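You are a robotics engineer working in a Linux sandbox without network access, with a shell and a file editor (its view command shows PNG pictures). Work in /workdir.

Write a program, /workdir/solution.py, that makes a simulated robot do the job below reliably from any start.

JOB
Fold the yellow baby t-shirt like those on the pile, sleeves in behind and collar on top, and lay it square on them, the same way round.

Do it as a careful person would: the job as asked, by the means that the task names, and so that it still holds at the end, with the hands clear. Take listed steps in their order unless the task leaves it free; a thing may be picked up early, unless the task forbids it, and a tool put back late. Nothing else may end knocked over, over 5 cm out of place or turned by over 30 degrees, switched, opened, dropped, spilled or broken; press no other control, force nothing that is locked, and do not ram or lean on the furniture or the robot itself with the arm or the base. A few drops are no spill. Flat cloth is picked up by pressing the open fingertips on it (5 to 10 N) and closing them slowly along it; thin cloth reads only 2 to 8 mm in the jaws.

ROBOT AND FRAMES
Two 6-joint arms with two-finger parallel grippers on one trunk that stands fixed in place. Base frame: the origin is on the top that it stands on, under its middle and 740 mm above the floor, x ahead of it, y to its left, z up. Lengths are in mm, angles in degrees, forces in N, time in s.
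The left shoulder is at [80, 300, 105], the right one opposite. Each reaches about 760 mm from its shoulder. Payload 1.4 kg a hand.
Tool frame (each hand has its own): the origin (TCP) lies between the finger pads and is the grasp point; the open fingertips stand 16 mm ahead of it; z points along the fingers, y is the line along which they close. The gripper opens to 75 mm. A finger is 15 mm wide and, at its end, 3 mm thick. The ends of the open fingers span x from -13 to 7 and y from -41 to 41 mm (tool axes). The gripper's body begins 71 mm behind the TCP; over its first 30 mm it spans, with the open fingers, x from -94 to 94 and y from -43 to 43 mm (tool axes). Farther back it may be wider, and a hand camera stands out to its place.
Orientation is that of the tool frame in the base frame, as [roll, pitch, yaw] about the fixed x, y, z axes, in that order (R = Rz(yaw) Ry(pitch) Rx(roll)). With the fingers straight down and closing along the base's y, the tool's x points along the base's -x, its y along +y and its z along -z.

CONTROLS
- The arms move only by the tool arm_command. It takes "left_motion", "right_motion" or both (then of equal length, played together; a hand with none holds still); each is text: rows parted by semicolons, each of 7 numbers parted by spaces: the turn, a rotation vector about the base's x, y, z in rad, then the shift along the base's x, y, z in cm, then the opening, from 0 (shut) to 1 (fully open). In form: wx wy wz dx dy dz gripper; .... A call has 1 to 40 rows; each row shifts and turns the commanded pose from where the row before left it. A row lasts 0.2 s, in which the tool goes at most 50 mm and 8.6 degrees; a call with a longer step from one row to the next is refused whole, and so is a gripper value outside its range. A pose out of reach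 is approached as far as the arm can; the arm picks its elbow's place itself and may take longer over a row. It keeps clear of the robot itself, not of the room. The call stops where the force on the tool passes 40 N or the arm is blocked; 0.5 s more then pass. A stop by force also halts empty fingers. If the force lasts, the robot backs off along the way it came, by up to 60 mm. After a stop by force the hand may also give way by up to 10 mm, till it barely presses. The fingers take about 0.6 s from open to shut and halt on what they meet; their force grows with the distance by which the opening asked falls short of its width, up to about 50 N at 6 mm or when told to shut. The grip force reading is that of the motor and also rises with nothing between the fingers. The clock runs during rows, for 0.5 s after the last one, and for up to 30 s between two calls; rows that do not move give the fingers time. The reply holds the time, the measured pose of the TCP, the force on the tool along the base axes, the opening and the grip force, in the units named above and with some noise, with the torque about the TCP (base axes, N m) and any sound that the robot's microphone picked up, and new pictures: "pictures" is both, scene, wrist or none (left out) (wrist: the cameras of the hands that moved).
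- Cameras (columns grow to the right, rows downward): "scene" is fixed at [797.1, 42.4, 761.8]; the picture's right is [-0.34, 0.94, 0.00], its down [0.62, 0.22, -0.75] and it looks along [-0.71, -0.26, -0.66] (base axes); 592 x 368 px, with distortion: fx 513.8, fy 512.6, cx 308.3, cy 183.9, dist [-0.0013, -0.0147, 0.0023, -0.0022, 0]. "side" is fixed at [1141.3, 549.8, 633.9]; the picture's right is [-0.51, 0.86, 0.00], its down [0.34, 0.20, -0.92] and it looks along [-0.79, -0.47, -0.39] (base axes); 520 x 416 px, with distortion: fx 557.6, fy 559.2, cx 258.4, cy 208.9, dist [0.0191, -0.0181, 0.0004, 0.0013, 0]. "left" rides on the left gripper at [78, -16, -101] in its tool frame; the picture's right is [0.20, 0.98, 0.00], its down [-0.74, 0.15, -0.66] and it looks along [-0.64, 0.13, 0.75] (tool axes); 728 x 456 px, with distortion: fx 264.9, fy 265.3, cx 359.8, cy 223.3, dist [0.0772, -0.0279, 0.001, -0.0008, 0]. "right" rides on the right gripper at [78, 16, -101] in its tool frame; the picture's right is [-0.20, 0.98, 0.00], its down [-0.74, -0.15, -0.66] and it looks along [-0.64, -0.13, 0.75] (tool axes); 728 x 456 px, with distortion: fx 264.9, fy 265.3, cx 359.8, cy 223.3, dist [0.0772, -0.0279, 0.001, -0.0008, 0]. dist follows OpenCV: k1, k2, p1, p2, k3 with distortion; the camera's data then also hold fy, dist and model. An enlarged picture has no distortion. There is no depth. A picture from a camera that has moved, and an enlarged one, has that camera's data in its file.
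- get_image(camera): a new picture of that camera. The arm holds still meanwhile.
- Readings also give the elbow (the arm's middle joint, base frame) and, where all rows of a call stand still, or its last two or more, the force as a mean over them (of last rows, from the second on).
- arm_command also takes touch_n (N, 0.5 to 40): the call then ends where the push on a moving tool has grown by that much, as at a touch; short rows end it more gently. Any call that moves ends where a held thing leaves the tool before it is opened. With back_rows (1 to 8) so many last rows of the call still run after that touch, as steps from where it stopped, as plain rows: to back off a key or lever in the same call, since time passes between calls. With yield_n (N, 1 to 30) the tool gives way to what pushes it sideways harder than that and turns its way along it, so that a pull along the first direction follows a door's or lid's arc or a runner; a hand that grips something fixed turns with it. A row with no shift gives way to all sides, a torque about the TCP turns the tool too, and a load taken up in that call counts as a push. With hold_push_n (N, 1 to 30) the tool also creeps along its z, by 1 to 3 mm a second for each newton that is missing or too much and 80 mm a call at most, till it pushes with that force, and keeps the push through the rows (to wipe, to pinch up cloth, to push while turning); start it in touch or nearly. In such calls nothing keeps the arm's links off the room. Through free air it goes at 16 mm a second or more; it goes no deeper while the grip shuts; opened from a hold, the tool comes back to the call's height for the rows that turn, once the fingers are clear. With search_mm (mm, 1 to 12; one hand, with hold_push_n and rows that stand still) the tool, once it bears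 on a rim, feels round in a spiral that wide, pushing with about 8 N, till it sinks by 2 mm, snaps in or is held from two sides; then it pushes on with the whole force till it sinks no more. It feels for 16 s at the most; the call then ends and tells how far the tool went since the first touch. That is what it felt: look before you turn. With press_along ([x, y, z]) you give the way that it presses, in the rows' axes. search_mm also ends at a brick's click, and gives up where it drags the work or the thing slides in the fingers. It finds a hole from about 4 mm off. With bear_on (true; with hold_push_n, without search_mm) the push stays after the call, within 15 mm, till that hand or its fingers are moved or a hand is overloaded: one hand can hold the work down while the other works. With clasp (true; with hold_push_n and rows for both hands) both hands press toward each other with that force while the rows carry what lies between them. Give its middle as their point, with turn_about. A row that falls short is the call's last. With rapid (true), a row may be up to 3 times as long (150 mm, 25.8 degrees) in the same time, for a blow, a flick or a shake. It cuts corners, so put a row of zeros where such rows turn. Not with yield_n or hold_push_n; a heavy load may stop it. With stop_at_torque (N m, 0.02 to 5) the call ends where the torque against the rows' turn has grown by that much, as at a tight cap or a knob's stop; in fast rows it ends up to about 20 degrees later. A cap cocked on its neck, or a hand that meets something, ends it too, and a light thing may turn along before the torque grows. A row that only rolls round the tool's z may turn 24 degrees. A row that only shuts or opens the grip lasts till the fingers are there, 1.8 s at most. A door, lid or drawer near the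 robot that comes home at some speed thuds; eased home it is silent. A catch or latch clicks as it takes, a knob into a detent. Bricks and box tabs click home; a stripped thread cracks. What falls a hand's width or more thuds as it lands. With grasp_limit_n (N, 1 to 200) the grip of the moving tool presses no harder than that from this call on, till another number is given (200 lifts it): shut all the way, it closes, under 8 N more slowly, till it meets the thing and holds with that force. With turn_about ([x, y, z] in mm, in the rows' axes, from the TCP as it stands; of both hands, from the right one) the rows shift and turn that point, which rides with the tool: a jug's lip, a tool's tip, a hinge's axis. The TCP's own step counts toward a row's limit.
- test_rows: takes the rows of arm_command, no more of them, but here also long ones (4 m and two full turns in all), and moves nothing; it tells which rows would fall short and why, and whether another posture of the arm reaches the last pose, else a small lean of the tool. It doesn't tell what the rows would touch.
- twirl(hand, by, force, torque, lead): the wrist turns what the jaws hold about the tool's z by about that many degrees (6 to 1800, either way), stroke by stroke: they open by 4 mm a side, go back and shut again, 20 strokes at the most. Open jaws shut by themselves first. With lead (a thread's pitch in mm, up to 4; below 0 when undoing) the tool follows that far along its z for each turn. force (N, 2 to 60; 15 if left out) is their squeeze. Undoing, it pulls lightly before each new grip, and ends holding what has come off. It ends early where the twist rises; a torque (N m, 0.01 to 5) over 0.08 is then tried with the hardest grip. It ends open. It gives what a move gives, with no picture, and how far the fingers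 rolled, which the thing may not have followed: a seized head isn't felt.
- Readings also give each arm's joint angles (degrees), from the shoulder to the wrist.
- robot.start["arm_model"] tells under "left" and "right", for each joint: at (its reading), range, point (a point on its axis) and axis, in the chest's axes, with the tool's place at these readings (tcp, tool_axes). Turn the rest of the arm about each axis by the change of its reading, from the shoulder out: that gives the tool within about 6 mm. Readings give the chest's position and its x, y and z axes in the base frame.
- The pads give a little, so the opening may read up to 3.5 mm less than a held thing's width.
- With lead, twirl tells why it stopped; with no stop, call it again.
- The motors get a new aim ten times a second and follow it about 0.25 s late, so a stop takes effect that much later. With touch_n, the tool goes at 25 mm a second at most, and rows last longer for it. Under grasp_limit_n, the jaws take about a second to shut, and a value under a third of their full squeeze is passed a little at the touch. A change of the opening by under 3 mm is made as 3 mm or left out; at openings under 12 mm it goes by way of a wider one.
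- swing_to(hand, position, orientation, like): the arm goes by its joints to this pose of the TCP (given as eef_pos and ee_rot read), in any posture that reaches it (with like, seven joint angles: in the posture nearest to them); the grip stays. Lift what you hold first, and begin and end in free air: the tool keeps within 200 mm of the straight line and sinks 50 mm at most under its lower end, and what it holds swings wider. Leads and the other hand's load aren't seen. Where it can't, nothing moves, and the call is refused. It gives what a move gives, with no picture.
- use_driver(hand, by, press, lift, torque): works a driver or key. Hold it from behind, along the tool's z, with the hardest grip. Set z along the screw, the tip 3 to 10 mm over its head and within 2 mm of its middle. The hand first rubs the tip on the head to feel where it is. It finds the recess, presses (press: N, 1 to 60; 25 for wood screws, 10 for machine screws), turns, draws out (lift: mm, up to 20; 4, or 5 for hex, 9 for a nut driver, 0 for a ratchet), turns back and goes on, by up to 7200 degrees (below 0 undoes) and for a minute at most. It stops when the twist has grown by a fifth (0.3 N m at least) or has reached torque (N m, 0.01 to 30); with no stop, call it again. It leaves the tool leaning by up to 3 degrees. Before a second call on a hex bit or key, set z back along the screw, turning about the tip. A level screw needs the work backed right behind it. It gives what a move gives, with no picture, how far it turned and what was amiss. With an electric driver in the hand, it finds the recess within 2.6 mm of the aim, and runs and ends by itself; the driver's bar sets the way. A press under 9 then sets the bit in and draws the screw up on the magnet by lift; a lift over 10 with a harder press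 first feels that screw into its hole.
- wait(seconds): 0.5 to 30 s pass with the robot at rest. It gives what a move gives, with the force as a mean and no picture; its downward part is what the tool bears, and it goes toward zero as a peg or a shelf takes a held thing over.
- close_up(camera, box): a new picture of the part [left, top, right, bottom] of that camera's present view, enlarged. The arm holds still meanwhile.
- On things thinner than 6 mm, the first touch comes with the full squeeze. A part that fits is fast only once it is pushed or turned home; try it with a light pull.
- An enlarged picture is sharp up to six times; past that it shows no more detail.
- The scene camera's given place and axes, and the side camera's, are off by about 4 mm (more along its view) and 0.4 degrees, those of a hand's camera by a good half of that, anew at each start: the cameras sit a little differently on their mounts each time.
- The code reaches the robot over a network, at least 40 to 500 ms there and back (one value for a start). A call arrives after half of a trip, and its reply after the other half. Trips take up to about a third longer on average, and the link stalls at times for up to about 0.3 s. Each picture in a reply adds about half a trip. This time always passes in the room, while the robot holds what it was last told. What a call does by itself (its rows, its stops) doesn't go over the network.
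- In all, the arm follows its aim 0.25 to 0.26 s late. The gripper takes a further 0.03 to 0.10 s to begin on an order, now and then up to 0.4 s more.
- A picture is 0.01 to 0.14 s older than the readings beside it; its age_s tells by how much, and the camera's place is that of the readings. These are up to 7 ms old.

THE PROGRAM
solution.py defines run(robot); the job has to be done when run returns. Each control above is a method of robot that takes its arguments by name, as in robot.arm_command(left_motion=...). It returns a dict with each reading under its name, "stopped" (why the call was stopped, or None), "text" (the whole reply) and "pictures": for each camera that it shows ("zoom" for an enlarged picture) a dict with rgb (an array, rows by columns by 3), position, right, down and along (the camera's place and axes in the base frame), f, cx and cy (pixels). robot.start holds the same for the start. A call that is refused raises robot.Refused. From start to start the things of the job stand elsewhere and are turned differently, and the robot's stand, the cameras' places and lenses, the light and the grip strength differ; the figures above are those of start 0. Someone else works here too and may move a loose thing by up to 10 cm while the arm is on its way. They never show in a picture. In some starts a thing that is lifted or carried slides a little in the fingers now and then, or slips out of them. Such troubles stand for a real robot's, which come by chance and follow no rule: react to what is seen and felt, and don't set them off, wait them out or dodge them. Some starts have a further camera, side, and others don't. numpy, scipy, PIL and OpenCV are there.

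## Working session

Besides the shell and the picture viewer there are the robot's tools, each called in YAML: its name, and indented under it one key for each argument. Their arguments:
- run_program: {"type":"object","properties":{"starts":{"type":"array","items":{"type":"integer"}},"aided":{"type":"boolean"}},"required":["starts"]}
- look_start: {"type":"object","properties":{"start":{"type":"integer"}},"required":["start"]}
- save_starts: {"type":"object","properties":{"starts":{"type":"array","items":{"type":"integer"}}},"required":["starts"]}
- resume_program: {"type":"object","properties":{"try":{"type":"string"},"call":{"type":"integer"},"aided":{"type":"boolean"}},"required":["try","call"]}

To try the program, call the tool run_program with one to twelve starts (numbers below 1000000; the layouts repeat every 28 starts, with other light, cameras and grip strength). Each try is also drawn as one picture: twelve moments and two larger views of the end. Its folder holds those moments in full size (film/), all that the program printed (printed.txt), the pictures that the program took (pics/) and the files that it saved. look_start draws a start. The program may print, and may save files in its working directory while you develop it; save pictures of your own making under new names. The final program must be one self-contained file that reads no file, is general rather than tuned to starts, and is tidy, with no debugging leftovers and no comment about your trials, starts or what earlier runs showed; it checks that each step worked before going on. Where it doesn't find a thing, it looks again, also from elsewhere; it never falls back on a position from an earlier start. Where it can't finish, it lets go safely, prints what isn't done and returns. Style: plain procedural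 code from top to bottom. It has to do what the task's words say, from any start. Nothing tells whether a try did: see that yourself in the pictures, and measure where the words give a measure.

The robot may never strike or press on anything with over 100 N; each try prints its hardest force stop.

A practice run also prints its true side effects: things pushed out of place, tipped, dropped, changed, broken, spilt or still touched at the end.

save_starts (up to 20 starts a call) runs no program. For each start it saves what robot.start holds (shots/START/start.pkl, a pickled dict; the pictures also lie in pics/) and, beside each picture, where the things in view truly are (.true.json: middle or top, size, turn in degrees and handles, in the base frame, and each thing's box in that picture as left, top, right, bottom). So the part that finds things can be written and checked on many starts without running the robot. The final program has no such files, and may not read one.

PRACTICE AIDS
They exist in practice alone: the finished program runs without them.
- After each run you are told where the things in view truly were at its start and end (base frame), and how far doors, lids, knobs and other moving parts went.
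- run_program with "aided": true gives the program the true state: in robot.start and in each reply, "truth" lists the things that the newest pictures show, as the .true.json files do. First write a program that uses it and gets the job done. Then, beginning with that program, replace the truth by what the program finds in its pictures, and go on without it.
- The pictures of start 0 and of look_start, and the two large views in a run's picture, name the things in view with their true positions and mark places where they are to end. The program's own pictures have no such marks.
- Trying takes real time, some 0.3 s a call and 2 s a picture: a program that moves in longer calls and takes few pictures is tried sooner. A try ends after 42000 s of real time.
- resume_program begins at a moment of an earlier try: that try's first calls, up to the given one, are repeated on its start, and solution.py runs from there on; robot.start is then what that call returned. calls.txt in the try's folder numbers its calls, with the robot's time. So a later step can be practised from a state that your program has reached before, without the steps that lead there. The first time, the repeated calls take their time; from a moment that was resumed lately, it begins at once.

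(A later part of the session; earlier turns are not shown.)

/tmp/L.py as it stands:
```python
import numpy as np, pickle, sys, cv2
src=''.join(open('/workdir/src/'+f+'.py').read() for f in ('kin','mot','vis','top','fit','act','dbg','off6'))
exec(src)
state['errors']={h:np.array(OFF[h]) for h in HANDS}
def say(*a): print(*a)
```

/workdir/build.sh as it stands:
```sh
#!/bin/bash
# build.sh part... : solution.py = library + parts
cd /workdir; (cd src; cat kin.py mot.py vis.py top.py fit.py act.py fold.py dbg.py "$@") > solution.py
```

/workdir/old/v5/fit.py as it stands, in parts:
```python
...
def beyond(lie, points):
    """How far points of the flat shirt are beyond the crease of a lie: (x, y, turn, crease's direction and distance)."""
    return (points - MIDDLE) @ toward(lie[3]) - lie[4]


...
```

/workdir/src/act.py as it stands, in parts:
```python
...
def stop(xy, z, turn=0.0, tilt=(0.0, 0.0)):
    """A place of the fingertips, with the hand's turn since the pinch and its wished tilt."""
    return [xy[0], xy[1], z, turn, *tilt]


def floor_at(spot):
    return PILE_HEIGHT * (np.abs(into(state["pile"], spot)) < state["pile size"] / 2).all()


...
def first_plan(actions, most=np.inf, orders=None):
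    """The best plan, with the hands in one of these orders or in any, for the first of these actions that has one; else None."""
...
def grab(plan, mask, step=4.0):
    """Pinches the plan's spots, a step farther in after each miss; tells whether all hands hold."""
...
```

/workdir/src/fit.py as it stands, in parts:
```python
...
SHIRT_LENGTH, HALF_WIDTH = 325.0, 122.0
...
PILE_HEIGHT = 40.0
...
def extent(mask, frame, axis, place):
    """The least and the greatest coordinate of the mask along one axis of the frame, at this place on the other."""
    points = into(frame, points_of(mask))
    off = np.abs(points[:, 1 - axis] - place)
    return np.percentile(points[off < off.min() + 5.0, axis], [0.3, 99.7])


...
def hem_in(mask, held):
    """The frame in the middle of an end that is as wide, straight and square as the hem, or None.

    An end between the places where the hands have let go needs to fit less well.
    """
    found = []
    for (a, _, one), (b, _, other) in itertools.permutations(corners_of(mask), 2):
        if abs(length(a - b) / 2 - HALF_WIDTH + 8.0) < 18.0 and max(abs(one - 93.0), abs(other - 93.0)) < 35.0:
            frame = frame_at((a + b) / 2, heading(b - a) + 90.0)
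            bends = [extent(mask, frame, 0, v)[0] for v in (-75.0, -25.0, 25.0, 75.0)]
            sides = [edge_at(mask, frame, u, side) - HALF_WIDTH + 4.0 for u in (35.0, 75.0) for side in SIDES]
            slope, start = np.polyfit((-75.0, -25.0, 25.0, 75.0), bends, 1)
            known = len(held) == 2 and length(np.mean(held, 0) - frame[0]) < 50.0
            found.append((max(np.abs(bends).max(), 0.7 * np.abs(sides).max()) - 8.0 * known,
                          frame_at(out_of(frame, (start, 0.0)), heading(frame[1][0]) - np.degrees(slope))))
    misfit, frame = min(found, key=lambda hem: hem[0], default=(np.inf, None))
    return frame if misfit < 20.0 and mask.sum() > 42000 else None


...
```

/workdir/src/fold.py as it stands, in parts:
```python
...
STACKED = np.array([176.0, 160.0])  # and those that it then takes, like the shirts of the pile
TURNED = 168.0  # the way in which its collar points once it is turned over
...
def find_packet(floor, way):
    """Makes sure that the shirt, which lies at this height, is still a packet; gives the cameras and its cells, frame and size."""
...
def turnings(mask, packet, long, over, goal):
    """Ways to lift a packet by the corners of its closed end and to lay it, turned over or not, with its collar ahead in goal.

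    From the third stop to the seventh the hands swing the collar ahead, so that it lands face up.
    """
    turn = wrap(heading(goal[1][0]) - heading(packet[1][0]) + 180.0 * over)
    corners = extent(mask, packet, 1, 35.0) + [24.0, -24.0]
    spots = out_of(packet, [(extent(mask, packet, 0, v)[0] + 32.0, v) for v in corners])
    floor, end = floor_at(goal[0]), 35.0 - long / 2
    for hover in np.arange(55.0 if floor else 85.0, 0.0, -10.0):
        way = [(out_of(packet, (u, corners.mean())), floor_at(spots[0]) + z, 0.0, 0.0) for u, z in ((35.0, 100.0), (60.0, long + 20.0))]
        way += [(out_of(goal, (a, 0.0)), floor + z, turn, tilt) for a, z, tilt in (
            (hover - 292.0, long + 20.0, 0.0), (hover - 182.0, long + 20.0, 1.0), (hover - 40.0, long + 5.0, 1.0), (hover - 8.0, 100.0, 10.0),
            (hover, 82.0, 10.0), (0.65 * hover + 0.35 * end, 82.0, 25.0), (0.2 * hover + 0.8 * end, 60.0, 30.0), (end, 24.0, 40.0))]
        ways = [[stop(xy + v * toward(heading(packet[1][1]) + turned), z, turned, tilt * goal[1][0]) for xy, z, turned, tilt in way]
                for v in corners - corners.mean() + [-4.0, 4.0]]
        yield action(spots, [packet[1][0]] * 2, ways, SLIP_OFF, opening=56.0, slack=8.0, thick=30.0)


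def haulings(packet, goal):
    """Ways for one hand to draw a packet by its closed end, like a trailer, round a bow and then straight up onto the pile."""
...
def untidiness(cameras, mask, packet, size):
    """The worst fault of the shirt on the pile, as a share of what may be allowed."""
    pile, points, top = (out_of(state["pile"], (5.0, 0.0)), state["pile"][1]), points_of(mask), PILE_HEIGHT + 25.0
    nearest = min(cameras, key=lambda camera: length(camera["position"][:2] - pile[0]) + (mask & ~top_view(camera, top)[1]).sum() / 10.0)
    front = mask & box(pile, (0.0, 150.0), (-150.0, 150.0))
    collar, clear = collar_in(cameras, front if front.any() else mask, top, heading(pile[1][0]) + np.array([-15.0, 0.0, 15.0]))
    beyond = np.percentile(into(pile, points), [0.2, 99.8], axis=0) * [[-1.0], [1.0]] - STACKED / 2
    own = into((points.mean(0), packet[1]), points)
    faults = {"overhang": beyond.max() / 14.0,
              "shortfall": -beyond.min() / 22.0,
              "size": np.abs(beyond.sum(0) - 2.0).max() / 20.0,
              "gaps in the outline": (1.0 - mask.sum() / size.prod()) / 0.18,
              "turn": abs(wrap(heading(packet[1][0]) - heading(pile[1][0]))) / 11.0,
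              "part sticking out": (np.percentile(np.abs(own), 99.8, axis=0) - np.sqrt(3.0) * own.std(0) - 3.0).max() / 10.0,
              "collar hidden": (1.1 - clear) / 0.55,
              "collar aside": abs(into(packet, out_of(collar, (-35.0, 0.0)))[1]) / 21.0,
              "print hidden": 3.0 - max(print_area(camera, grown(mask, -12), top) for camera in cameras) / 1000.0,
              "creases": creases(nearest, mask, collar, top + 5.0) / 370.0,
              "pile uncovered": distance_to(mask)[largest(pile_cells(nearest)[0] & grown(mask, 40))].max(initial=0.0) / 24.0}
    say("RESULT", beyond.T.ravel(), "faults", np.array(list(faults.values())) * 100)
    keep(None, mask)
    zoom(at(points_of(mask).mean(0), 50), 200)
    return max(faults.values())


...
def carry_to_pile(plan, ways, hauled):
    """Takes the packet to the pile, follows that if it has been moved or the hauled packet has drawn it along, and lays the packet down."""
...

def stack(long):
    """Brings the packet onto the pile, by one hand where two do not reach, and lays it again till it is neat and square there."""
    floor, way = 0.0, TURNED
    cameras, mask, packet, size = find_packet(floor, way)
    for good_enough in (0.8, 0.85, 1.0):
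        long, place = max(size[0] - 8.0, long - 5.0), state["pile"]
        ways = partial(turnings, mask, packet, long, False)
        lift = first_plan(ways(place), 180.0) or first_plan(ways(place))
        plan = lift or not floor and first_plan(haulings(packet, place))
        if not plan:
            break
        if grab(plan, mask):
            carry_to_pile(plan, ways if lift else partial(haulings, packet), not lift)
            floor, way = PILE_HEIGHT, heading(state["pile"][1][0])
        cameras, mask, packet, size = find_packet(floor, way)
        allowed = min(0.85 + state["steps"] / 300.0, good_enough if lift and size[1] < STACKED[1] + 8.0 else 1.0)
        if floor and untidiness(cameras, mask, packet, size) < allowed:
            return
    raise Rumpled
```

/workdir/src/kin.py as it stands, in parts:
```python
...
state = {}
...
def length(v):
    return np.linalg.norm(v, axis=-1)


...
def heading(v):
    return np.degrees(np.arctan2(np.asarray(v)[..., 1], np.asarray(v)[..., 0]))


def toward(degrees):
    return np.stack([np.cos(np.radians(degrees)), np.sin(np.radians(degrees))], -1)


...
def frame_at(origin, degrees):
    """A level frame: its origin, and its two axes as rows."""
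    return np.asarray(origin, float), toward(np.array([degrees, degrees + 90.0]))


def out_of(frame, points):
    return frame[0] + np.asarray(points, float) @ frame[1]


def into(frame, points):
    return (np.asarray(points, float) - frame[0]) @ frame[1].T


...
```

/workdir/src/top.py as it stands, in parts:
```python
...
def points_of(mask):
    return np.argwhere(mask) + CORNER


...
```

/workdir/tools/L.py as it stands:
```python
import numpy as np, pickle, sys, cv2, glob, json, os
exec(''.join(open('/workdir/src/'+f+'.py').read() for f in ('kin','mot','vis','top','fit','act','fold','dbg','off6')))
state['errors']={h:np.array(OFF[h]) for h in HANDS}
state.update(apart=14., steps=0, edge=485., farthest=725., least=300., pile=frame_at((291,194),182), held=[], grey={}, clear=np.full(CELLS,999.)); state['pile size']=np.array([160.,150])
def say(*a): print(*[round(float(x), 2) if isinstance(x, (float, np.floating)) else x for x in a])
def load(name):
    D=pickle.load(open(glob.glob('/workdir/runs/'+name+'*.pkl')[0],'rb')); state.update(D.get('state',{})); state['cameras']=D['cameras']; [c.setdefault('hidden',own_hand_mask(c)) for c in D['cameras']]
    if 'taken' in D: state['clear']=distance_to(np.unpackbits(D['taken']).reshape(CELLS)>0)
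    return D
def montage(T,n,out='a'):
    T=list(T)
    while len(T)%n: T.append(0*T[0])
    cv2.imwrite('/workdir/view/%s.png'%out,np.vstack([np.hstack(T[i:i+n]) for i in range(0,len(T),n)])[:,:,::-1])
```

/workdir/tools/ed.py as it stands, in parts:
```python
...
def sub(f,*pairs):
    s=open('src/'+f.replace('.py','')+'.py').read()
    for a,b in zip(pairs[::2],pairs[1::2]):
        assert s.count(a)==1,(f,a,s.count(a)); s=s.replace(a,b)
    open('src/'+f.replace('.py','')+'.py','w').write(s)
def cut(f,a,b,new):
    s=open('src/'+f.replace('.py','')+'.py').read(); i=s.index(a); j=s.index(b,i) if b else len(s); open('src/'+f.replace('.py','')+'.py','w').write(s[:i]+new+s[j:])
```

```bash
cd /workdir; cat src/act.py src/dbg.py src/main0.py; cat tools/ed.py tools/fs.sh tools/pm.sh tools/ac.py
```

```text
# ---------------------------------------------------------------- planning a pinch and a carry

SCOOP = 0.2  # this tilt for each mm of cloth sets the outer finger on the table while the inner one is on the cloth
SKIM = -2.0  # this tilt keeps the outer finger from catching the pile's top shirt
PINCH = 2  # the number of the stop at which the fingers close
# Releases, as steps of (back against the hand's tilt, up, share of that tilt, opening).
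BRUSH_OFF = (0.0, 0.0, 1.0, 24.0), (8.0, 2.0, 1.0, 40.0), (18.0, 10.0, 0.6, 56.0), (8.0, 70.0, 0.6, 56.0)
SLIP_OFF = (0.0, 0.0, 1.0, 24.0), (0.0, 2.0, 1.0, 30.0), (7.0, 10.0, 1.0, 36.0), (35.0, 55.0, 1.0, 36.0)
LIFT_OFF = (0.0, 0.0, 1.0, 16.0), (0.0, 2.0, 1.0, 26.0), (3.0, 10.0, 1.0, 28.0), (15.0, 55.0, 0.7, 32.0)
SIDE_OFF = (0.0, 0.0, 1.0, 14.0), (2.0, 2.0, 1.0, 20.0), (14.0, 12.0, 1.0, 22.0), (30.0, 55.0, 0.7, 26.0)
STAND_OFF = (0.0, 0.0, 1.0, 0.0), (0.0, 5.0, 1.0, 0.0), (0.0, 20.0, 1.0, 0.0), (0.0, 75.0, 1.0, 0.0)


def stop(xy, z, turn=0.0, tilt=(0.0, 0.0)):
    """A place of the fingertips, with the hand's turn since the pinch and its wished tilt."""
    return [xy[0], xy[1], z, turn, *tilt]


def floor_at(spot):
    return PILE_HEIGHT * (np.abs(into(state["pile"], spot)) < state["pile size"] / 2).all()


def action(spots, inwards, ways, release, opening=44.0, slack=25.0, thick=10.0, edge=True):
    """A job for each spot: pinch there, closing along inward give or take slack, carry along the stops of way, and release.

    With edge the inner finger is set on the spot; without, the fingers close on it from the two sides.
    """
    stops = [np.array([stop(spot, floor_at(spot) + z) for spot in spots]) for z in (thick + 65.0, thick + 14.0, 0.0, 14.0)]
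    marks = [PINCH]
    for goal in np.swapaxes(np.array(ways, float), 0, 1):
        count = max(length((goal - stops[-1])[:, :3]).max() / 146.0, np.abs(goal - stops[-1])[:, 3].max() / 25.0)
        stops += list(np.linspace(stops[-1], goal, int(count) + 2)[1:])
        marks.append(len(stops) - 1)
    openings = np.r_[opening * (np.arange(len(stops)) <= PINCH), [step[3] for step in release]]
    stops += [goal + [stop(-back * unit(tilt), rise, 0.0, (share - 1.0) * tilt) for tilt in goal[:, 4:]] for back, rise, share, _ in release]
    return [dict(number=i, spot=np.asarray(spots[i], float), end=goal[i, :2], inward=unit(inwards[i]), stops=own, marks=marks,
                 opening=opening, openings=openings, slack=slack, thick=thick, edge=edge) for i, own in enumerate(np.swapaxes(stops, 0, 1))]


def yaw_for(hand, job, sense):
    way = bearing(hand, job["spot"])
    return way + wrap(heading(job["inward"]) - 90.0 * (sense + 1 - job["edge"]) - way)


def slant_of(sense, angles):
    yaw, lean, tilt = np.moveaxis(angles, -1, 0)
    return lean[..., None] * toward(yaw) + sense * tilt[..., None] * toward(yaw + 90.0)


def route_for(job, sense, angles):
    """A hand's places and axes for its (yaw, lean, tilt) at each stop."""
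    axes = tool_axes(angles[..., 0], slant_of(sense, angles))
    places = tcp_for(job["stops"][:, :3], axes, job["openings"])
    places[..., :PINCH + 1, :2] -= sense * toward(angles[..., :PINCH + 1, 0] + 90.0) * job["edge"] * job["opening"] / 2.0
    return places, axes


def awkwardness(hand, job, sense, angles):
    stops, (yaw, lean, tilt) = job["stops"], np.moveaxis(angles, -1, 0)
    twist = yaw - stops[:, 3]
    steady = np.r_[0.3, 1.0, 1.5, 0.3, np.full(len(stops) - 5, 0.12)]
    return np.concatenate([0.02 * lean, 0.02 * tilt, 0.05 * lean[..., [PINCH]],
                           0.15 * ((slant_of(sense, angles) * unit(stops[:, 4:])).sum(-1) - length(stops[:, 4:])),
                           0.08 * (yaw[..., [PINCH]] - yaw_for(hand, job, sense)), 0.05 * (twist[..., -8:] - twist[..., [PINCH]]),
                           *(steady * np.diff(angle) for angle in (twist, lean, tilt))], -1)


def planned(jobs, senses):
    """The plan for these jobs of the hands with the least awkward angles that leave the arms room, or None."""
    count = len(next(iter(jobs.values()))["stops"])
    if len(jobs) == 2 and unit((jobs["left"]["stops"] - jobs["right"]["stops"])[:, :2])[:, 1].min() < -0.75:
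        return None
    start, free = np.zeros((2, count, len(jobs), 3))
    for i, (hand, job) in enumerate(jobs.items()):
        ways, yaw = bearing(hand, job["stops"]), yaw_for(hand, job, senses[i])
        if abs(yaw - ways[PINCH]) > 112.0 + job["slack"]:
            return None
        rolls = np.clip(yaw + job["stops"][:, 3] - ways, -100.0, 100.0)
        start[:, i], free[:, i] = np.c_[ways + rolls, 20.0 * toward(-rolls) * [1.0, senses[i]]], (min(3.0 * job["slack"], 100.0), 80.0, 80.0)
        tilt = SKIM if floor_at(job["spot"]) else SCOOP * job["thick"]
        start[PINCH, i], free[PINCH, i] = (yaw, 10.0, tilt * job["edge"]), (job["slack"], 37.0, 0.1)

    def routes(x):
        return {hand: route_for(jobs[hand], senses[i], x.reshape(*x.shape[:-1], *start.shape)[..., i, :]) for i, hand in enumerate(jobs)}

    def room(x):
        own, balls = zip(*(room_for(hand, *route) for hand, route in routes(x).items()))
        apart = gaps(*balls, *(arm_balls(hand, PARKED[hand]) for hand in HANDS if hand not in jobs))
        return np.concatenate([*own, (apart - state["apart"]) / 2.0], -1)

    def cramped(x):
        return 2.0 * np.maximum(0.0, 5.5 - room(x))

    def awkward(x):
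        angles = x.reshape(*x.shape[:-1], *start.shape)
        return np.concatenate([awkwardness(hand, jobs[hand], senses[i], angles[..., i, :]) for i, hand in enumerate(jobs)], -1)

    def slopes(x):
        by_stop = cramped(x + 0.01 * np.tile(np.eye(start[0].size), count)) - cramped(x)
        return np.vstack([block_diag(*np.moveaxis(by_stop, 0, -1)), (awkward(x + 0.01 * np.eye(len(x))) - awkward(x)).T]) / 0.01

    fit = least_squares(lambda x: np.r_[cramped(x).ravel(), awkward(x)], start.ravel(), slopes,
                        ((start - free).ravel(), (start + free).ravel()), ftol=3e-3, max_nfev=40)
    note_why(list(jobs), senses, round(fit.cost), room(fit.x).min(1).round(), room(fit.x).argmin(1))
    for hand, (places, axes) in routes(fit.x).items():
        tips = places[PINCH] + (FINGERTIPS + np.outer(SIDES, [0.0, jobs[hand]["opening"] / 2, 0.0])) @ axes[PINCH].T
        if clear_of_things(tips).min() < 15.0 and not floor_at(jobs[hand]["spot"]):
            return None
    return dict(cost=fit.cost, jobs=jobs, senses=senses, routes=routes(fit.x)) if room(fit.x).min() > 1.5 else None


def first_plan(actions, most=np.inf, orders=None):
    """The best plan, with the hands in one of these orders or in any, for the first of these actions that has one; else None."""
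    for jobs in actions:
        plans = [planned(dict(zip(hands, jobs)), senses) for hands in orders or itertools.permutations(HANDS, len(jobs))
                 for senses in itertools.product(SIDES, repeat=len(jobs))]
        plans = [plan for plan in plans if plan and plan["cost"] < most]
        if plans:
            return min(plans, key=lambda plan: plan["cost"])
    return None


def replanned(plan, actions):
    """The plan for the first of these actions that the hands can do with the same grips; else None."""
    plans = (planned({hand: jobs[job["number"]] for hand, job in plan["jobs"].items()}, plan["senses"]) for jobs in actions)
    return next(filter(None, plans), None)


# ---------------------------------------------------------------- pinching and carrying

def holds(hand):
    return width(hand) > 1.0 and state["last"][hand + "_grip_force"] > 3.5


def let_go(hands):
    poses = {hand: pose(hand) for hand in hands}
    move({hand: [(p + (rise + 22.0 * abs(axes[2, 1])) * UP, axes, 44.0) for rise in (0.0, 2.0, 30.0)] for hand, (p, axes) in poses.items()})


def pinch(jobs, routes, deeper, longer):
    """Presses the open fingertips on the cloth, so much deeper in and so many times as long, and closes them along it."""
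    def over(hand, shift):
        places, axes = routes[hand]
        return places[PINCH] + shift + at(deeper * jobs[hand]["inward"], 0.0), axes[PINCH], jobs[hand]["opening"]

    if not (move({hand: [over(hand, (job["thick"] + 14.0) * UP)] for hand, job in jobs.items()})
            and move({hand: [over(hand, at(0.8 * lag(hand), z)) for z in (14.0, 0.0)] for hand in jobs})):
        return
    rows = {}
    for hand, job in jobs.items():
        wide, count = job["opening"], round(job["opening"] / 12.0)
        along = at(routes[hand][1][PINCH, :, 1], 0.0)
        along *= 1.0 if along[:2] @ job["inward"] > 0 else -1.0
        rows[hand] = [(np.zeros(3), 0.5 * along * side, wide) for side in (-1, 1) * 2 * longer]
        rows[hand] += [(np.zeros(3), (0.45 * wide / count if job["edge"] and i < count else 1.2 * (-1) ** i) * along,
                        max(0.0, 1.0 - (i + 1) / count) * wide) for i in range(count + 1)]
    if not send(rows, hold_push_n=9.0, press_along=[0, 0, -1]):
        move({hand: [(pose(hand)[0] + rise * UP, pose(hand)[1], 0.0) for rise in (1.0, 2.0, 3.0)] for hand in jobs})


def go_over(plan):
    """Takes the hands over the plan's spots; gives their cameras."""
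    goals = {hand: joints_for(hand, places[0], axes[0])[0] for hand, (places, axes) in plan["routes"].items()}
    return views_from({**PARKED, **goals}, max(job["opening"] for job in plan["jobs"].values()))


def approach(plan, mask):
    """Goes over the plan's spots; tells whether the shirt still lies as in mask."""
    keep(plan, mask)
    jobs, cameras = plan["jobs"].values(), go_over(plan)
    height = floor_at(points_of(mask).mean(0)) + 0.6 * max(job["thick"] for job in jobs)
    state["moved"] = has_moved(mask, cameras, height) and not state.get("moved")
    say("MOVED" * int(state["moved"]))
    return not state["moved"]


def grab(plan, mask, step=4.0):
    """Pinches the plan's spots, a step farther in after each miss; tells whether all hands hold."""
    jobs, routes = plan["jobs"], plan["routes"]
    if not approach(plan, mask):
        return False
    for attempt in range(3):
        pinch(jobs, routes, attempt * step, 1 + attempt)
        jobs = {hand: job for hand, job in jobs.items() if not holds(hand)}
        if not jobs:
            state["apart"] = APART
            return True
        say("MISSED", *jobs)
        let_go(jobs)
    let_go(routes)
    return False


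def stops_of(plan, first, last):
    """The numbers of the stops that lead from one stop of the action's way to another; 0 is the pinch."""
    marks = next(iter(plan["jobs"].values()))["marks"]
    return list(range(marks[first] + 1, marks[last] + 1))


def paths_of(plan, numbers):
    return {hand: [(places[i], axes[i], plan["jobs"][hand]["openings"][i]) for i in numbers] for hand, (places, axes) in plan["routes"].items()}


def carry(plan, first=0, last=-1, **options):
    """Carries the cloth along a part of the way, also if some of it slips out; tells whether all hands still hold it."""
    routes, numbers = plan["routes"], stops_of(plan, first, last)
    for attempt in range(4):
        if not numbers or move(paths_of(plan, numbers), **options):
            return all(map(holds, routes))
        nearest = np.argmin(sum(length(places[numbers] - pose(hand)[0]) for hand, (places, _) in routes.items()))
        numbers = numbers[nearest + 1:]
    return False


def finish(plan, first=0):
    """Carries the cloth to the end of the way and lets go; tells whether it was held till then."""
    held = carry(plan, first)
    if not move(paths_of(plan, range(-4, 0))):
        let_go(plan["routes"])
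    say("  held", held)
    return held


def slide(mask, spots, ends):
    """Presses the shut fingers on two spots of the shirt and slides it over the table till they are at ends."""
    plan = first_plan([action(spots, ends - spots, [[stop(end, 0.0)] for end in ends], STAND_OFF, 0.0, slack=90.0, edge=False)])
    if plan and approach(plan, mask):
        move(paths_of(plan, [PINCH - 1]))
        move(paths_of(plan, [PINCH]))
        if move(paths_of(plan, [PINCH] * 4 + [-4]), speed=14.0, hold_push_n=5.0, press_along=[0, 0, -1]):
            move(paths_of(plan, [-2, -1]))
        else:
            let_go(HANDS)

import time, pickle, json, traceback
np.set_printoptions(precision=0, suppress=True, linewidth=200)
T0 = time.time()
def say(*a):
    if a == ('',): return
    with open('log.txt', 'a') as f: print(*[round(float(x), 2) if isinstance(x, (float, np.floating)) else x for x in a], file=f)
def log(rows, options, r):
    s = ' | '.join('%s %s lag%s F%s w%.1f/%d' % (h[0], np.round(pose(h)[0] + pose(h)[1] @ FINGERTIPS).astype(int), np.round(lag(h)).astype(int), np.round(r[h + '_wrist_force']).astype(int), width(h), r[h + '_grip_force']) for h in rows)
    keys = tuple(k + ':' for k in r if 'reach' not in k and 'sound' not in k) + ('left joints allow', 'right joints allow')
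    extra = [l for l in r['text'].split('\n') if l.strip() and not l.startswith(keys)]
    say('  t%.1f real%.0f n%d %s %s %s' % (r['time_s'], time.time() - T0, len(next(iter(rows.values()))), s, 'PUSH' * ('hold_push_n' in options), ('!! ' + ' '.join(extra)[:300]) * bool(extra)))
    note(r)
def note(r):
    for t in r.get('truth', []) or []:
        if t['name'] == 'baby t-shirt': state['truth'] = t
        if t['name'].startswith('folded'): state.setdefault('piles', {})[int(t['centre'][2] > 20)] = [int(v) for v in (*t['centre'][:2], t['yaw'])]
def note_why(*a): state['why'] = state.get('why', [])[-30:] + [a]
def why():
    for w in state.pop('why', []): say('WHY', *w)
def merged(cameras):
    out = np.zeros(CELLS + (3,))
    for c in cameras[::-1]:
        rgb, seen = top_view(c); out[seen] = rgb[seen]
    out[(state['clear'] > 1) & (state['clear'] < 2.5)] = (0, 2, 2)
    return out
def shown(rgb, mask=None, marks=()):
    im = np.clip(rgb * 125, 0, 255).astype(np.uint8).copy()
    if mask is not None: im[mask & ~grown(mask, -1)] = (255, 0, 255)
    for k, m in enumerate(marks):
        c = cell(m); cv2.circle(im, (int(c[1]), int(c[0])), 5, [(255, 0, 0), (0, 0, 255), (0, 255, 0), (0, 255, 255), (255, 255, 255), (0, 0, 0)][k % 6], -1)
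    (x0, y0), (x1, y1) = cell([60, -440]), cell([540, 240])
    return im[x0:x1, y0:y1][::-1, ::-1]
def keep_views(tag, cameras, **more):
    n = state['kept'] = state.get('kept', 0) + (tag != 'held'); name = 'top%02d_%s' % (n, tag) if tag != 'held' else 'held%02d_%04d' % (n, state['last']['time_s'])
    pickle.dump(dict(cameras=cameras, state={k: v for k, v in state.items() if k not in ('robot', 'last', 'why', 'cameras', 'clear')}, taken=np.packbits(state['clear'] < 1), time=state['last']['time_s'], **more), open(name + '.pkl', 'wb'))
    return name
LIMIT = 3900
def keep_cameras(cameras):
    state['cameras'] = cameras
    if time.time() - T0 > LIMIT: raise Failed('practice time is up')
def keep(plan, mask):
    tag = [f.name for f in traceback.extract_stack() if f.name not in ('keep', 'approach', 'grab', 'lay', '<listcomp>')][-1] if plan else 'end'; jobs = [plan['jobs'][h] for h in HANDS if h in plan['jobs']] if plan else []
    name = keep_views(tag, state['cameras'], plan=plan)
    cv2.imwrite(name + '.png', shown(merged(state['cameras']), mask, [j['spot'] for j in jobs] + [j['end'] for j in jobs])[:, :, ::-1])
    t = state.get('truth')
    say('KEPT', name, 't', state['last']['time_s'], 'area', int(mask.sum()), 'cost', plan and round(plan['cost']), t and [np.round(t[k]).astype(int).tolist() for k in ('own_corners', 'neck', 'top_z')] or '', state.get('piles', ''))
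def zoom(point, size, cam='side'):
    if cam not in state['robot'].start['pictures'] and state['robot'].start['time_s'] < 1: cam = 'scene'
    c = look(cam); u, v = project(c, point); r = size / 2 * c['lens'][0, 0] / length(point - c['position']); h, w = c['rgb'].shape[:2]
    u, v = np.clip(u, r * 1.25, w - r * 1.25), np.clip(v, r, h - r)
    return state['robot'].close_up(camera=cam, box=[int(u - r * 1.25), int(v - r), int(u + r * 1.25), int(v + r)])


def run(robot):
    begin(robot)
    try:
        if not (calibrate() or calibrate()):
            raise Failed("the hands' cameras cannot be calibrated on the arms' base plates")
        find_table()
        while True:
            with suppress(Rumpled):
                stack(turn_over(fold(*flatten())))
                break
        print("The t-shirt lies folded on the pile.")
    except (Failed, robot.Refused) as failure:
        for hand in filter(holds, HANDS):
            let_go([hand])
        print("Not done:", failure)
    say("END", state["steps"], int(time.time() - T0))
import os; os.chdir('/workdir')
def sub(f,*pairs):
    s=open('src/'+f.replace('.py','')+'.py').read()
    for a,b in zip(pairs[::2],pairs[1::2]):
        assert s.count(a)==1,(f,a,s.count(a)); s=s.replace(a,b)
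    open('src/'+f.replace('.py','')+'.py','w').write(s)
def cut(f,a,b,new):
    s=open('src/'+f.replace('.py','')+'.py').read(); i=s.index(a); j=s.index(b,i) if b else len(s); open('src/'+f.replace('.py','')+'.py','w').write(s[:i]+new+s[j:])
#!/bin/bash
# folding story
cd /workdir; for a in "$@"; do for d in runs/$a; do echo "== ${d#*start}"; grep -v '^  t' $d/log.txt | grep 'flat?\|held \[\|edges\|SLIDE\|SIDE\|PACKET\|MOVED\|SPREAD\|HEM\|held False\|MISSED' | awk '/SPREAD/{printf "S";last="";next} /^HEM/{printf (/up/?"U":"H");last="";next} /flat\?/{last=$0; sub(/.*sleeves/," sl",last); next} {if(last){printf "%s;",last; last=""}; printf "%s;",$0}' | sed 's/\.\([] ,]\)/\1/g; s/  */ /g; s/\[ /[/g; s/ \[[01], [01], [01], [01]\]//g; s/MISSED /M/g; s/ edges / e/g; s/ held / h/g; s/SLIDE \[[^]]*\] \[[^]]*\]/SLIDE/g'"; s/[(]'\(.\)[a-z]*', '\(.\)[a-z]*'[)]/\1\2/g; s/SIDE 1.0 .rb, ls./LEFT/g; s/SIDE -1.0 .lb, rs./RIGHT/g"; echo; done; done
#!/bin/bash
# pile movements
cd /workdir; for a in "$@"; do for d in runs/$a; do echo -n "${d#*start}: "; grep '^  pile \|^PACKET\|^SPREAD\|^HEM\|^SLIDE\|^SIDE\|^HALF' $d/log.txt | python3 -c "
import sys,re
p=None;a='';o=[];n=0
for l in sys.stdin:
    if 'pile' in l:
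        q=list(map(float,re.findall(r'-?[\d.]+',l)[:3]))
        if p and abs(q[0]-p[0])+abs(q[1]-p[1])>9:o.append('%d%s(%d,%d,%d)'%(n,a,q[0]-p[0],q[1]-p[1],(q[2]-p[2]+180)%360-180))
        p=q;a=''
    else:a+=l[:2];n+=1
print(*o)"; done; done | grep '('
# ac.py RUNGLOB.. : every result on the pile with its measures
exec(open('/workdir/tools/L.py').read())
T=[]; k=float(os.environ.get('K',1.35)); H=112
keep=zoom=lambda *a:None
for f in sorted(sum((glob.glob('/workdir/runs/'+a+'/top*end.pkl') for a in sys.argv[1:]),[])):
    if os.environ.get('LAST') and f!=sorted(glob.glob(os.path.dirname(f)+'/top*.pkl'))[-1]: continue
    D=load(f[14:-4]); m=shirt_mask(D['cameras'],58.); mid=points_of(m).mean(0)
    if not floor_at(mid): continue
    packet,size=packet_in(m,heading(state['pile'][1][0])); out=[]
    say=lambda *a: out.extend(a)
    u=untidiness(D['cameras'],m,packet,size)
    c=min(D['cameras'],key=lambda c:length(c['position'][:2]-mid)+(m&~top_view(c,65)[1]).sum()/10)
    im=np.clip(top_view(c,65)[0]*140,0,255).astype(np.uint8); dots=np.indices(CELLS).sum(0)%8<3
    pb=box(state['pile'],(-84,94),(-81,81)); im[pb&~grown(pb,-1)&dots]=(0,0,255); im[m&~grown(m,-1)&dots]=(255,0,255)
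    q=cell(state['pile'][0]); im=np.pad(im,((H,H),(H,H),(0,0)))[q[0]:q[0]+2*H,q[1]:q[1]+2*H][::-1,::-1]
    im=cv2.resize(im,None,fx=k,fy=k,interpolation=cv2.INTER_CUBIC); im=np.pad(im,((30,0),(0,0),(0,0)))
    fm=lambda a:' '.join('%d'%v for v in a)
    cv2.putText(im,'%s %.2f  %s'%(f.split('start')[1][:-8].replace('top',''),u,fm(out[1])),(3,12),0,0.45,(255,255,255),1); cv2.putText(im,fm(out[3]),(3,27),0,0.45,(255,255,0),1); T.append(im)
n=int(os.environ.get('N',6))
for j in range(0,len(T),4*n): montage(T[j:j+4*n],n,'abcdef'[j//(4*n)])
print(len(T))
```

```bash
cd /workdir; cp -r src old/src076; python3 - <<'EOF'
exec(open('/workdir/tools/ed.py').read())
sub('fold',
'''    corners = extent(mask, packet, 1, 35.0) + [24.0, -24.0]
    spots = out_of(packet, [(extent(mask, packet, 0, v)[0] + 32.0, v) for v in corners])
    floor, end = floor_at(goal[0]), 35.0 - long / 2
''',
'''    grips = np.array([(extent(mask, packet, 0, v)[0] + 32.0, v) for v in extent(mask, packet, 1, 35.0) + [24.0, -24.0]])
    middle = np.percentile(into(packet, points_of(mask))[:, 1], [0.2, 99.8]).mean()
    offsets = (grips - (grips[:, 0].mean(), middle)) * (1.0 - over, 1.0) + [(0.0, -4.0), (0.0, 4.0)]
    spots, floor, end = out_of(packet, grips), floor_at(goal[0]), 35.0 - long / 2
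''',
'(u, corners.mean())', '(u, middle)',
'''        ways = [[stop(xy + v * toward(heading(packet[1][1]) + turned), z, turned, tilt * goal[1][0]) for xy, z, turned, tilt in way]
                for v in corners - corners.mean() + [-4.0, 4.0]]
''',
'''        ways = [[stop(out_of(frame_at(xy, heading(packet[1][0]) + turned), offset), z, turned, tilt * goal[1][0])
                 for xy, z, turned, tilt in way] for offset in offsets]
''',
'beyond.max() / 14.0','beyond.max() / 15.0',
'-beyond.min() / 22.0','-beyond.min() / 20.0',
'np.abs(beyond.sum(0) - 2.0).max() / 20.0','np.abs(beyond.sum(0) - (3.0, 5.0)).max() / 20.0',
'.max(initial=0.0) / 24.0','.max(initial=0.0) / 25.0')
sub('act','SKIM = -2.0','SKIM = -6.0')
EOF
grep -n "RESULT" runs/076*/log.txt | cut -c1-170; python3 tools/ac.py '076*'
```

```text
runs/076_start240/log.txt:186:RESULT [-9.  2.  9. -4.] faults [65. 39. 45. 36. 14. 30.  2. 20. 17. 26.  0.]
runs/076_start241/log.txt:217:RESULT [  1.   5. -12.   1.] faults [35. 54. 66. 20. 55. 11. -8. 24. 14. 14. 79.]
runs/076_start242/log.txt:186:RESULT [ 6.  2. -7. 17.] faults [121.  34.  37.  38.  81.  20. -22.  62.  29.  11.   0.]
runs/076_start242/log.txt:195:RESULT [ 6.  2. -7. 17.] faults [122.  34.  38.  39.  83.  20. -21.  62.  30.  11.   0.]
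runs/076_start242/log.txt:213:RESULT [-10.   4.   9.   7.] faults [67. 43. 74. 58. 12. 50. 18. 98. 26. 24.  0.]
runs/076_start243/log.txt:175:RESULT [-8. 12.  0.  3.] faults [ 83.  36.   8.  52.  48.  41.  58.  48.  48. 142.   0.]
runs/076_start244/log.txt:197:RESULT [ 8. -2. -3. 11.] faults [76. 14. 28. 38. 72. 24. -3. 46.  8. 26. 96.]
runs/076_start245/log.txt:208:RESULT [-3.  3. 10.  9.] faults [68. 14. 83. 51. 31. 53. -2.  2. 25.  8.  0.]
runs/076_start247/log.txt:237:RESULT [ 5.  2. -5.  0.] faults [34. 21. 32. 23. 92. 17. 37. 54. 25. 61.  0.]
runs/076_start248/log.txt:162:RESULT [-2. -9. -4. -1.] faults [ -6.  39.  65.  48.  13.  20.  71.  71.  43. 116.   0.]
runs/076_start248/log.txt:179:RESULT [-1.  4.  4.  5.] faults [37.  7. 38. 59. 14. 49. 16. 63. 24. 35.  0.]
runs/076_start249/log.txt:249:RESULT [4. 2. 3. 3.] faults [ 28. -10.  21.  54.  19.  55.  31.  22.  15.  14.   0.]
runs/076_start250/log.txt:250:RESULT [ 3.  5. -5. 13.] faults [ 93.  22.  32.  56.  26.  42.  -9.  49. -17.  51.  50.]
runs/076_start250/log.txt:268:RESULT [ 0.  4. -3. 13.] faults [ 95.  13.  42.  77.  22.  84.  41.  71. -13.  49.   0.]
runs/076_start250/log.txt:285:RESULT [-6.  1.  6.  7.] faults [ 52.  29.  56.  73.  20.  71.  59.  74.   7. 123.  79.]
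17
```

View /workdir/view/a.png

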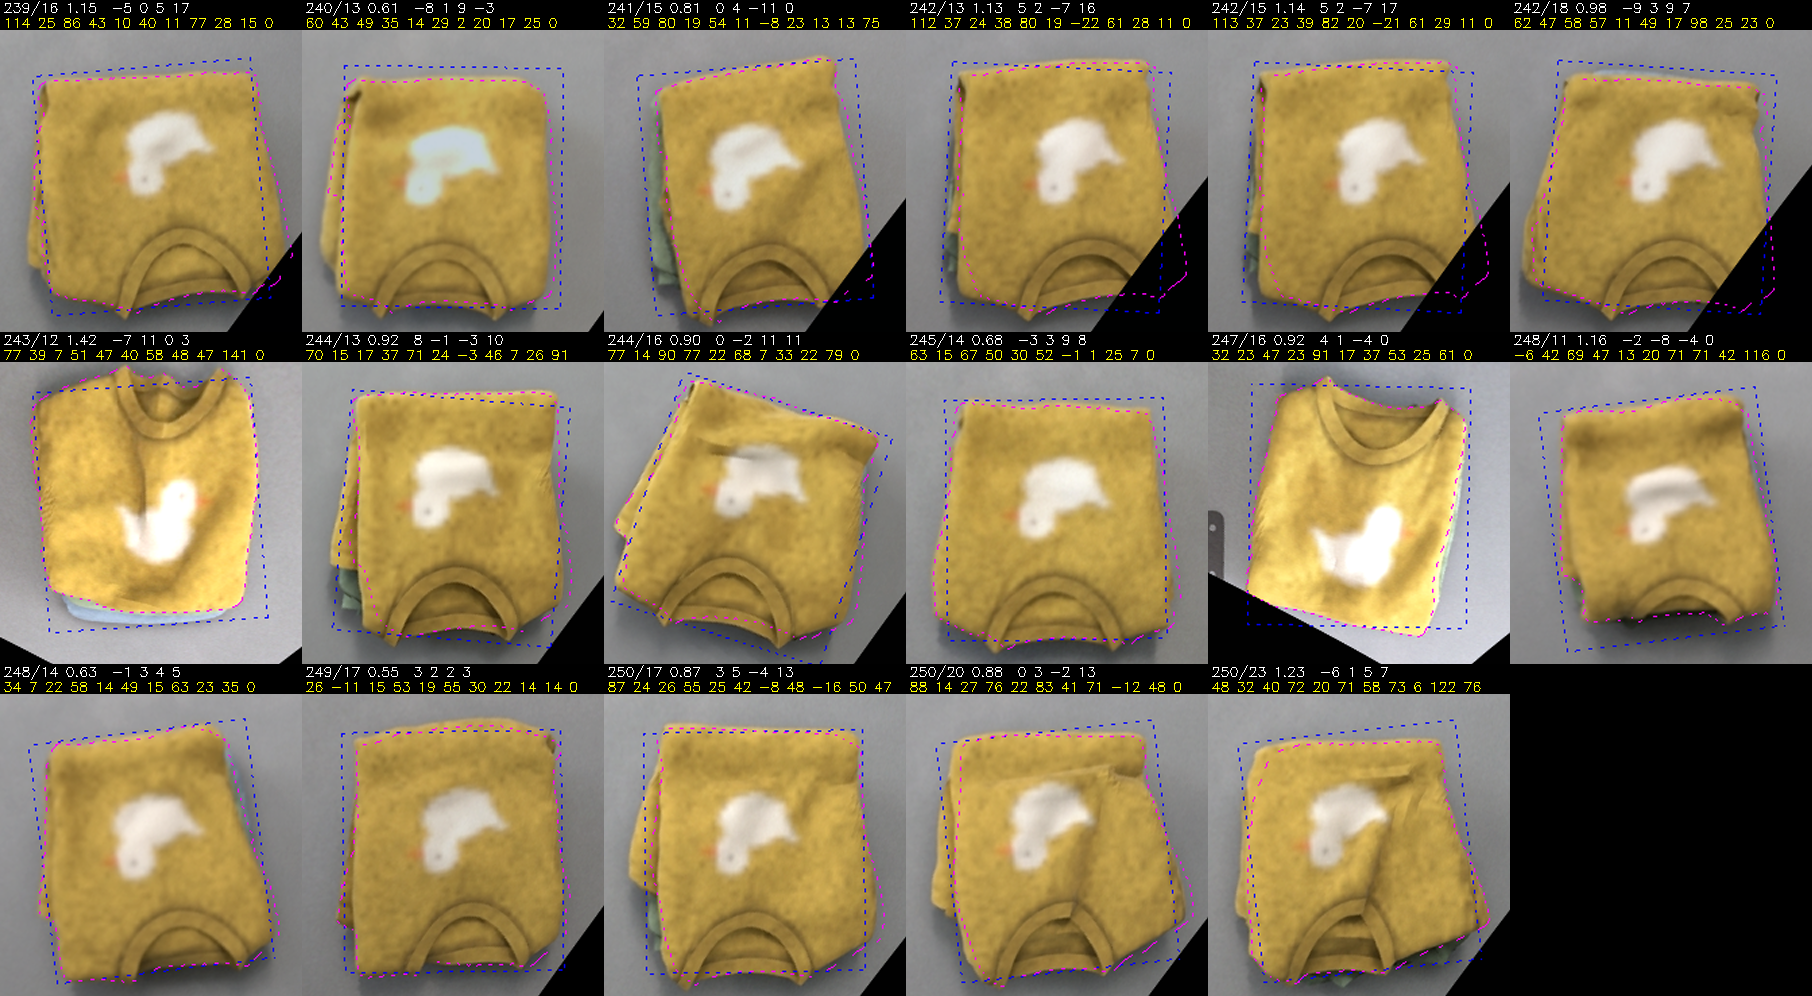

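```bash
cd /workdir; for d in runs/07[256]_*; do echo -n "${d#*/}: "; grep '^PACKET\|^RESULT\|^HALF' $d/log.txt | sed 's/HALF.*/H/; s/PACKET \[[^]]*\] [-0-9.]* /P/; s/ faults.*//; s/RESULT /R/; s/\.\([] ]\)/\1/g; s/  */ /g' | tr '\n' ' '; echo; done
```

```text
072_start196: H P[167 143] 0.93 P[177 158] 0.89 P[175 158] 0.93 R[-4 3 -6 13] P[170 169] 0.91 R[-5 2 -6 19] P[168 178] 0.89 R[-12 7 4 15] 
072_start201: H P[159 167] 0.91 P[177 181] 0.84 P[173 187] 0.89 
072_start203: H P[160 144] 0.96 P[169 152] 0.94 P[173 158] 0.92 R[11 -9 7 -7] 
072_start206: H P[153 160] 0.9 P[181 163] 0.84 P[178 165] 0.88 R[ 5 -3 13 -5] P[172 164] 0.87 R[-7 4 6 3] P[173 167] 0.87 R[-3 1 10 0] 
072_start208: H P[157 149] 0.94 P[180 167] 0.91 P[180 174] 0.9 R[ 9 -2 -5 17] P[167 219] 0.83 
072_start210: H P[166 143] 0.96 P[163 149] 0.93 P[170 150] 0.92 R[ -4 -1 -26 15] 
072_start213: 
072_start214: 
072_start215: H P[164 142] 0.97 P[178 151] 0.92 P[181 148] 0.95 R[15 -0 21 -7] 
072_start219: H P[166 177] 0.86 P[171 178] 0.9 P[176 165] 0.9 R[ 0 1 -2 11] 
072_start231: H P[160 146] 0.96 P[175 160] 0.87 P[181 157] 0.88 R[ 20 -2 18 -11] 
072_start238: 
075_start201: 
076_start239: H P[165 155] 0.91 P[172 161] 0.92 P[170 183] 0.92 
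076_start240: H P[159 141] 0.95 P[170 162] 0.87 P[169 164] 0.94 R[-9 2 9 -4] 
076_start241: H P[168 136] 0.94 P[177 146] 0.92 P[177 142] 0.96 R[ 1 5 -12 1] 
076_start242: H P[169 148] 0.93 P[179 155] 0.9 P[178 161] 0.93 R[ 6 2 -7 17] P[178 161] 0.93 R[ 6 2 -7 17] P[170 177] 0.9 R[-10 4 9 7] 
076_start243: H P[159 165] 0.93 P[179 169] 0.9 P[178 166] 0.91 R[-8 12 0 3] 
076_start244: H P[163 142] 0.95 P[172 152] 0.92 P[178 159] 0.93 R[ 8 -2 -3 11] P[173 182] 0.86 
076_start245: H P[167 144] 0.96 P[178 165] 0.92 P[176 179] 0.91 R[-3 3 10 9] 
076_start246: 
076_start247: H P[154 142] 0.94 P[169 136] 0.92 P[172 143] 0.96 R[ 5 2 -5 0] 
076_start248: H P[173 142] 0.93 P[185 145] 0.94 P[164 156] 0.91 R[-2 -9 -4 -1] P[178 169] 0.89 R[-1 4 4 5] 
076_start249: H P[164 147] 0.9 P[184 158] 0.88 P[180 167] 0.9 R[4 2 3 3] 
076_start250: H P[173 145] 0.93 P[188 161] 0.92 P[187 166] 0.9 R[ 3 5 -5 13] P[181 169] 0.86 R[ 0 4 -3 13] P[172 173] 0.87 R[-6 1 6 7] 
```

```bash
cd /workdir; python3 - <<'EOF'
exec(open('/workdir/tools/ed.py').read())
sub('fold','beyond.max() / 15.0','beyond.max() / 17.0','(3.0, 5.0)).max() / 20.0','(2.0, 4.0)).max() / 22.0')
cut('fold','def stack(long):',None,'''def stack(long):
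    """Brings the packet onto the pile, by one hand where two do not reach, and lays it once more unless it is neat and square there."""
    floor, way, lays = 0.0, TURNED, 0
    cameras, mask, packet, size = find_packet(floor, way)
    for attempt in range(5):
        long, place = max(size[0] - 8.0, long - 5.0), state["pile"]
        ways = partial(turnings, mask, packet, long, False)
        lift = first_plan(ways(place), 180.0) or first_plan(ways(place))
        plan = lift or not floor and first_plan(haulings(packet, place))
        if not plan:
            break
        if grab(plan, mask):
            carry_to_pile(plan, ways if lift else partial(haulings, packet), not lift)
            floor, way, lays = PILE_HEIGHT, heading(state["pile"][1][0]), lays + 1
        cameras, mask, packet, size = find_packet(floor, way)
        if lays and untidiness(cameras, mask, packet, size) < 1.0:
            return
        if lays > 1 or (lays and size[1] > STACKED[1] + 10.0):
            break
    raise Rumpled
''')
sub('fit','if abs(length(a - b) / 2 - HALF_WIDTH + 8.0) < 18.0 and','''narrow = HALF_WIDTH - 6.0 - length(a - b) / 2
        if -18.0 < narrow < 28.0 and''','0.7 * np.abs(sides).max()) - 8.0','0.7 * np.abs(sides).max(), narrow) - 8.0')
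EOF
sed -n '/^def hem_in/,/^def neck_in/p' src/fit.py; ./build.sh main0.py; python3 -c "import solution"; cat tools/L.py; ls runs/076_start244/
```

```text
def hem_in(mask, held):
    """The frame in the middle of an end that is as wide, straight and square as the hem, or None.

    An end between the places where the hands have let go needs to fit less well.
    """
    found = []
    for (a, _, one), (b, _, other) in itertools.permutations(corners_of(mask), 2):
        narrow = HALF_WIDTH - 6.0 - length(a - b) / 2
        if -18.0 < narrow < 28.0 and max(abs(one - 93.0), abs(other - 93.0)) < 35.0:
            frame = frame_at((a + b) / 2, heading(b - a) + 90.0)
            bends = [extent(mask, frame, 0, v)[0] for v in (-75.0, -25.0, 25.0, 75.0)]
            sides = [edge_at(mask, frame, u, side) - HALF_WIDTH + 4.0 for u in (35.0, 75.0) for side in SIDES]
            slope, start = np.polyfit((-75.0, -25.0, 25.0, 75.0), bends, 1)
            known = len(held) == 2 and length(np.mean(held, 0) - frame[0]) < 50.0
            found.append((max(np.abs(bends).max(), 0.7 * np.abs(sides).max(), narrow) - 8.0 * known,
                          frame_at(out_of(frame, (start, 0.0)), heading(frame[1][0]) - np.degrees(slope))))
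    misfit, frame = min(found, key=lambda hem: hem[0], default=(np.inf, None))
    return frame if misfit < 20.0 and mask.sum() > 42000 else None


def neck_in(mask, frame):
import numpy as np, pickle, sys, cv2, glob, json, os
exec(''.join(open('/workdir/src/'+f+'.py').read() for f in ('kin','mot','vis','top','fit','act','fold','dbg','off6')))
state['errors']={h:np.array(OFF[h]) for h in HANDS}
state.update(apart=14., steps=0, edge=485., farthest=725., least=300., pile=frame_at((291,194),182), held=[], grey={}, clear=np.full(CELLS,999.)); state['pile size']=np.array([160.,150])
def say(*a): print(*[round(float(x), 2) if isinstance(x, (float, np.floating)) else x for x in a])
def load(name):
    D=pickle.load(open(glob.glob('/workdir/runs/'+name+'*.pkl')[0],'rb')); state.update(D.get('state',{})); state['cameras']=D['cameras']; [c.setdefault('hidden',own_hand_mask(c)) for c in D['cameras']]
    if 'taken' in D: state['clear']=distance_to(np.unpackbits(D['taken']).reshape(CELLS)>0)
    return D
def montage(T,n,out='a'):
    T=list(T)
    while len(T)%n: T.append(0*T[0])
    cv2.imwrite('/workdir/view/%s.png'%out,np.vstack([np.hstack(T[i:i+n]) for i in range(0,len(T),n)])[:,:,::-1])
calls.txt
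film
film.png
held06_0221.pkl
held08_0269.pkl
log.txt
pics
printed.txt
solution.py
top01_spread.pkl
top01_spread.png
top02_spread.pkl
top02_spread.png
top03_spread.pkl
top03_spread.png
top04_flatten.pkl
top04_flatten.png
top05_flatten.pkl
top05_flatten.png
top06_fold_side.pkl
top06_fold_side.png
top07_slide.pkl
top07_slide.png
top08_fold_side.pkl
top08_fold_side.png
top09_fold.pkl
top09_fold.png
top10_turn_over.pkl
top10_turn_over.png
top11_stack.pkl
top11_stack.png
top12_pile.pkl
top13_end.pkl
top13_end.png
top14_stack.pkl
top14_stack.png
top15_pile.pkl
top16_end.pkl
top16_end.png
top17_spread.pkl
top17_spread.png
top18_spread.pkl
top18_spread.png
top19_spread.pkl
top19_spread.png
top20_flatten.pkl
top20_flatten.png
```

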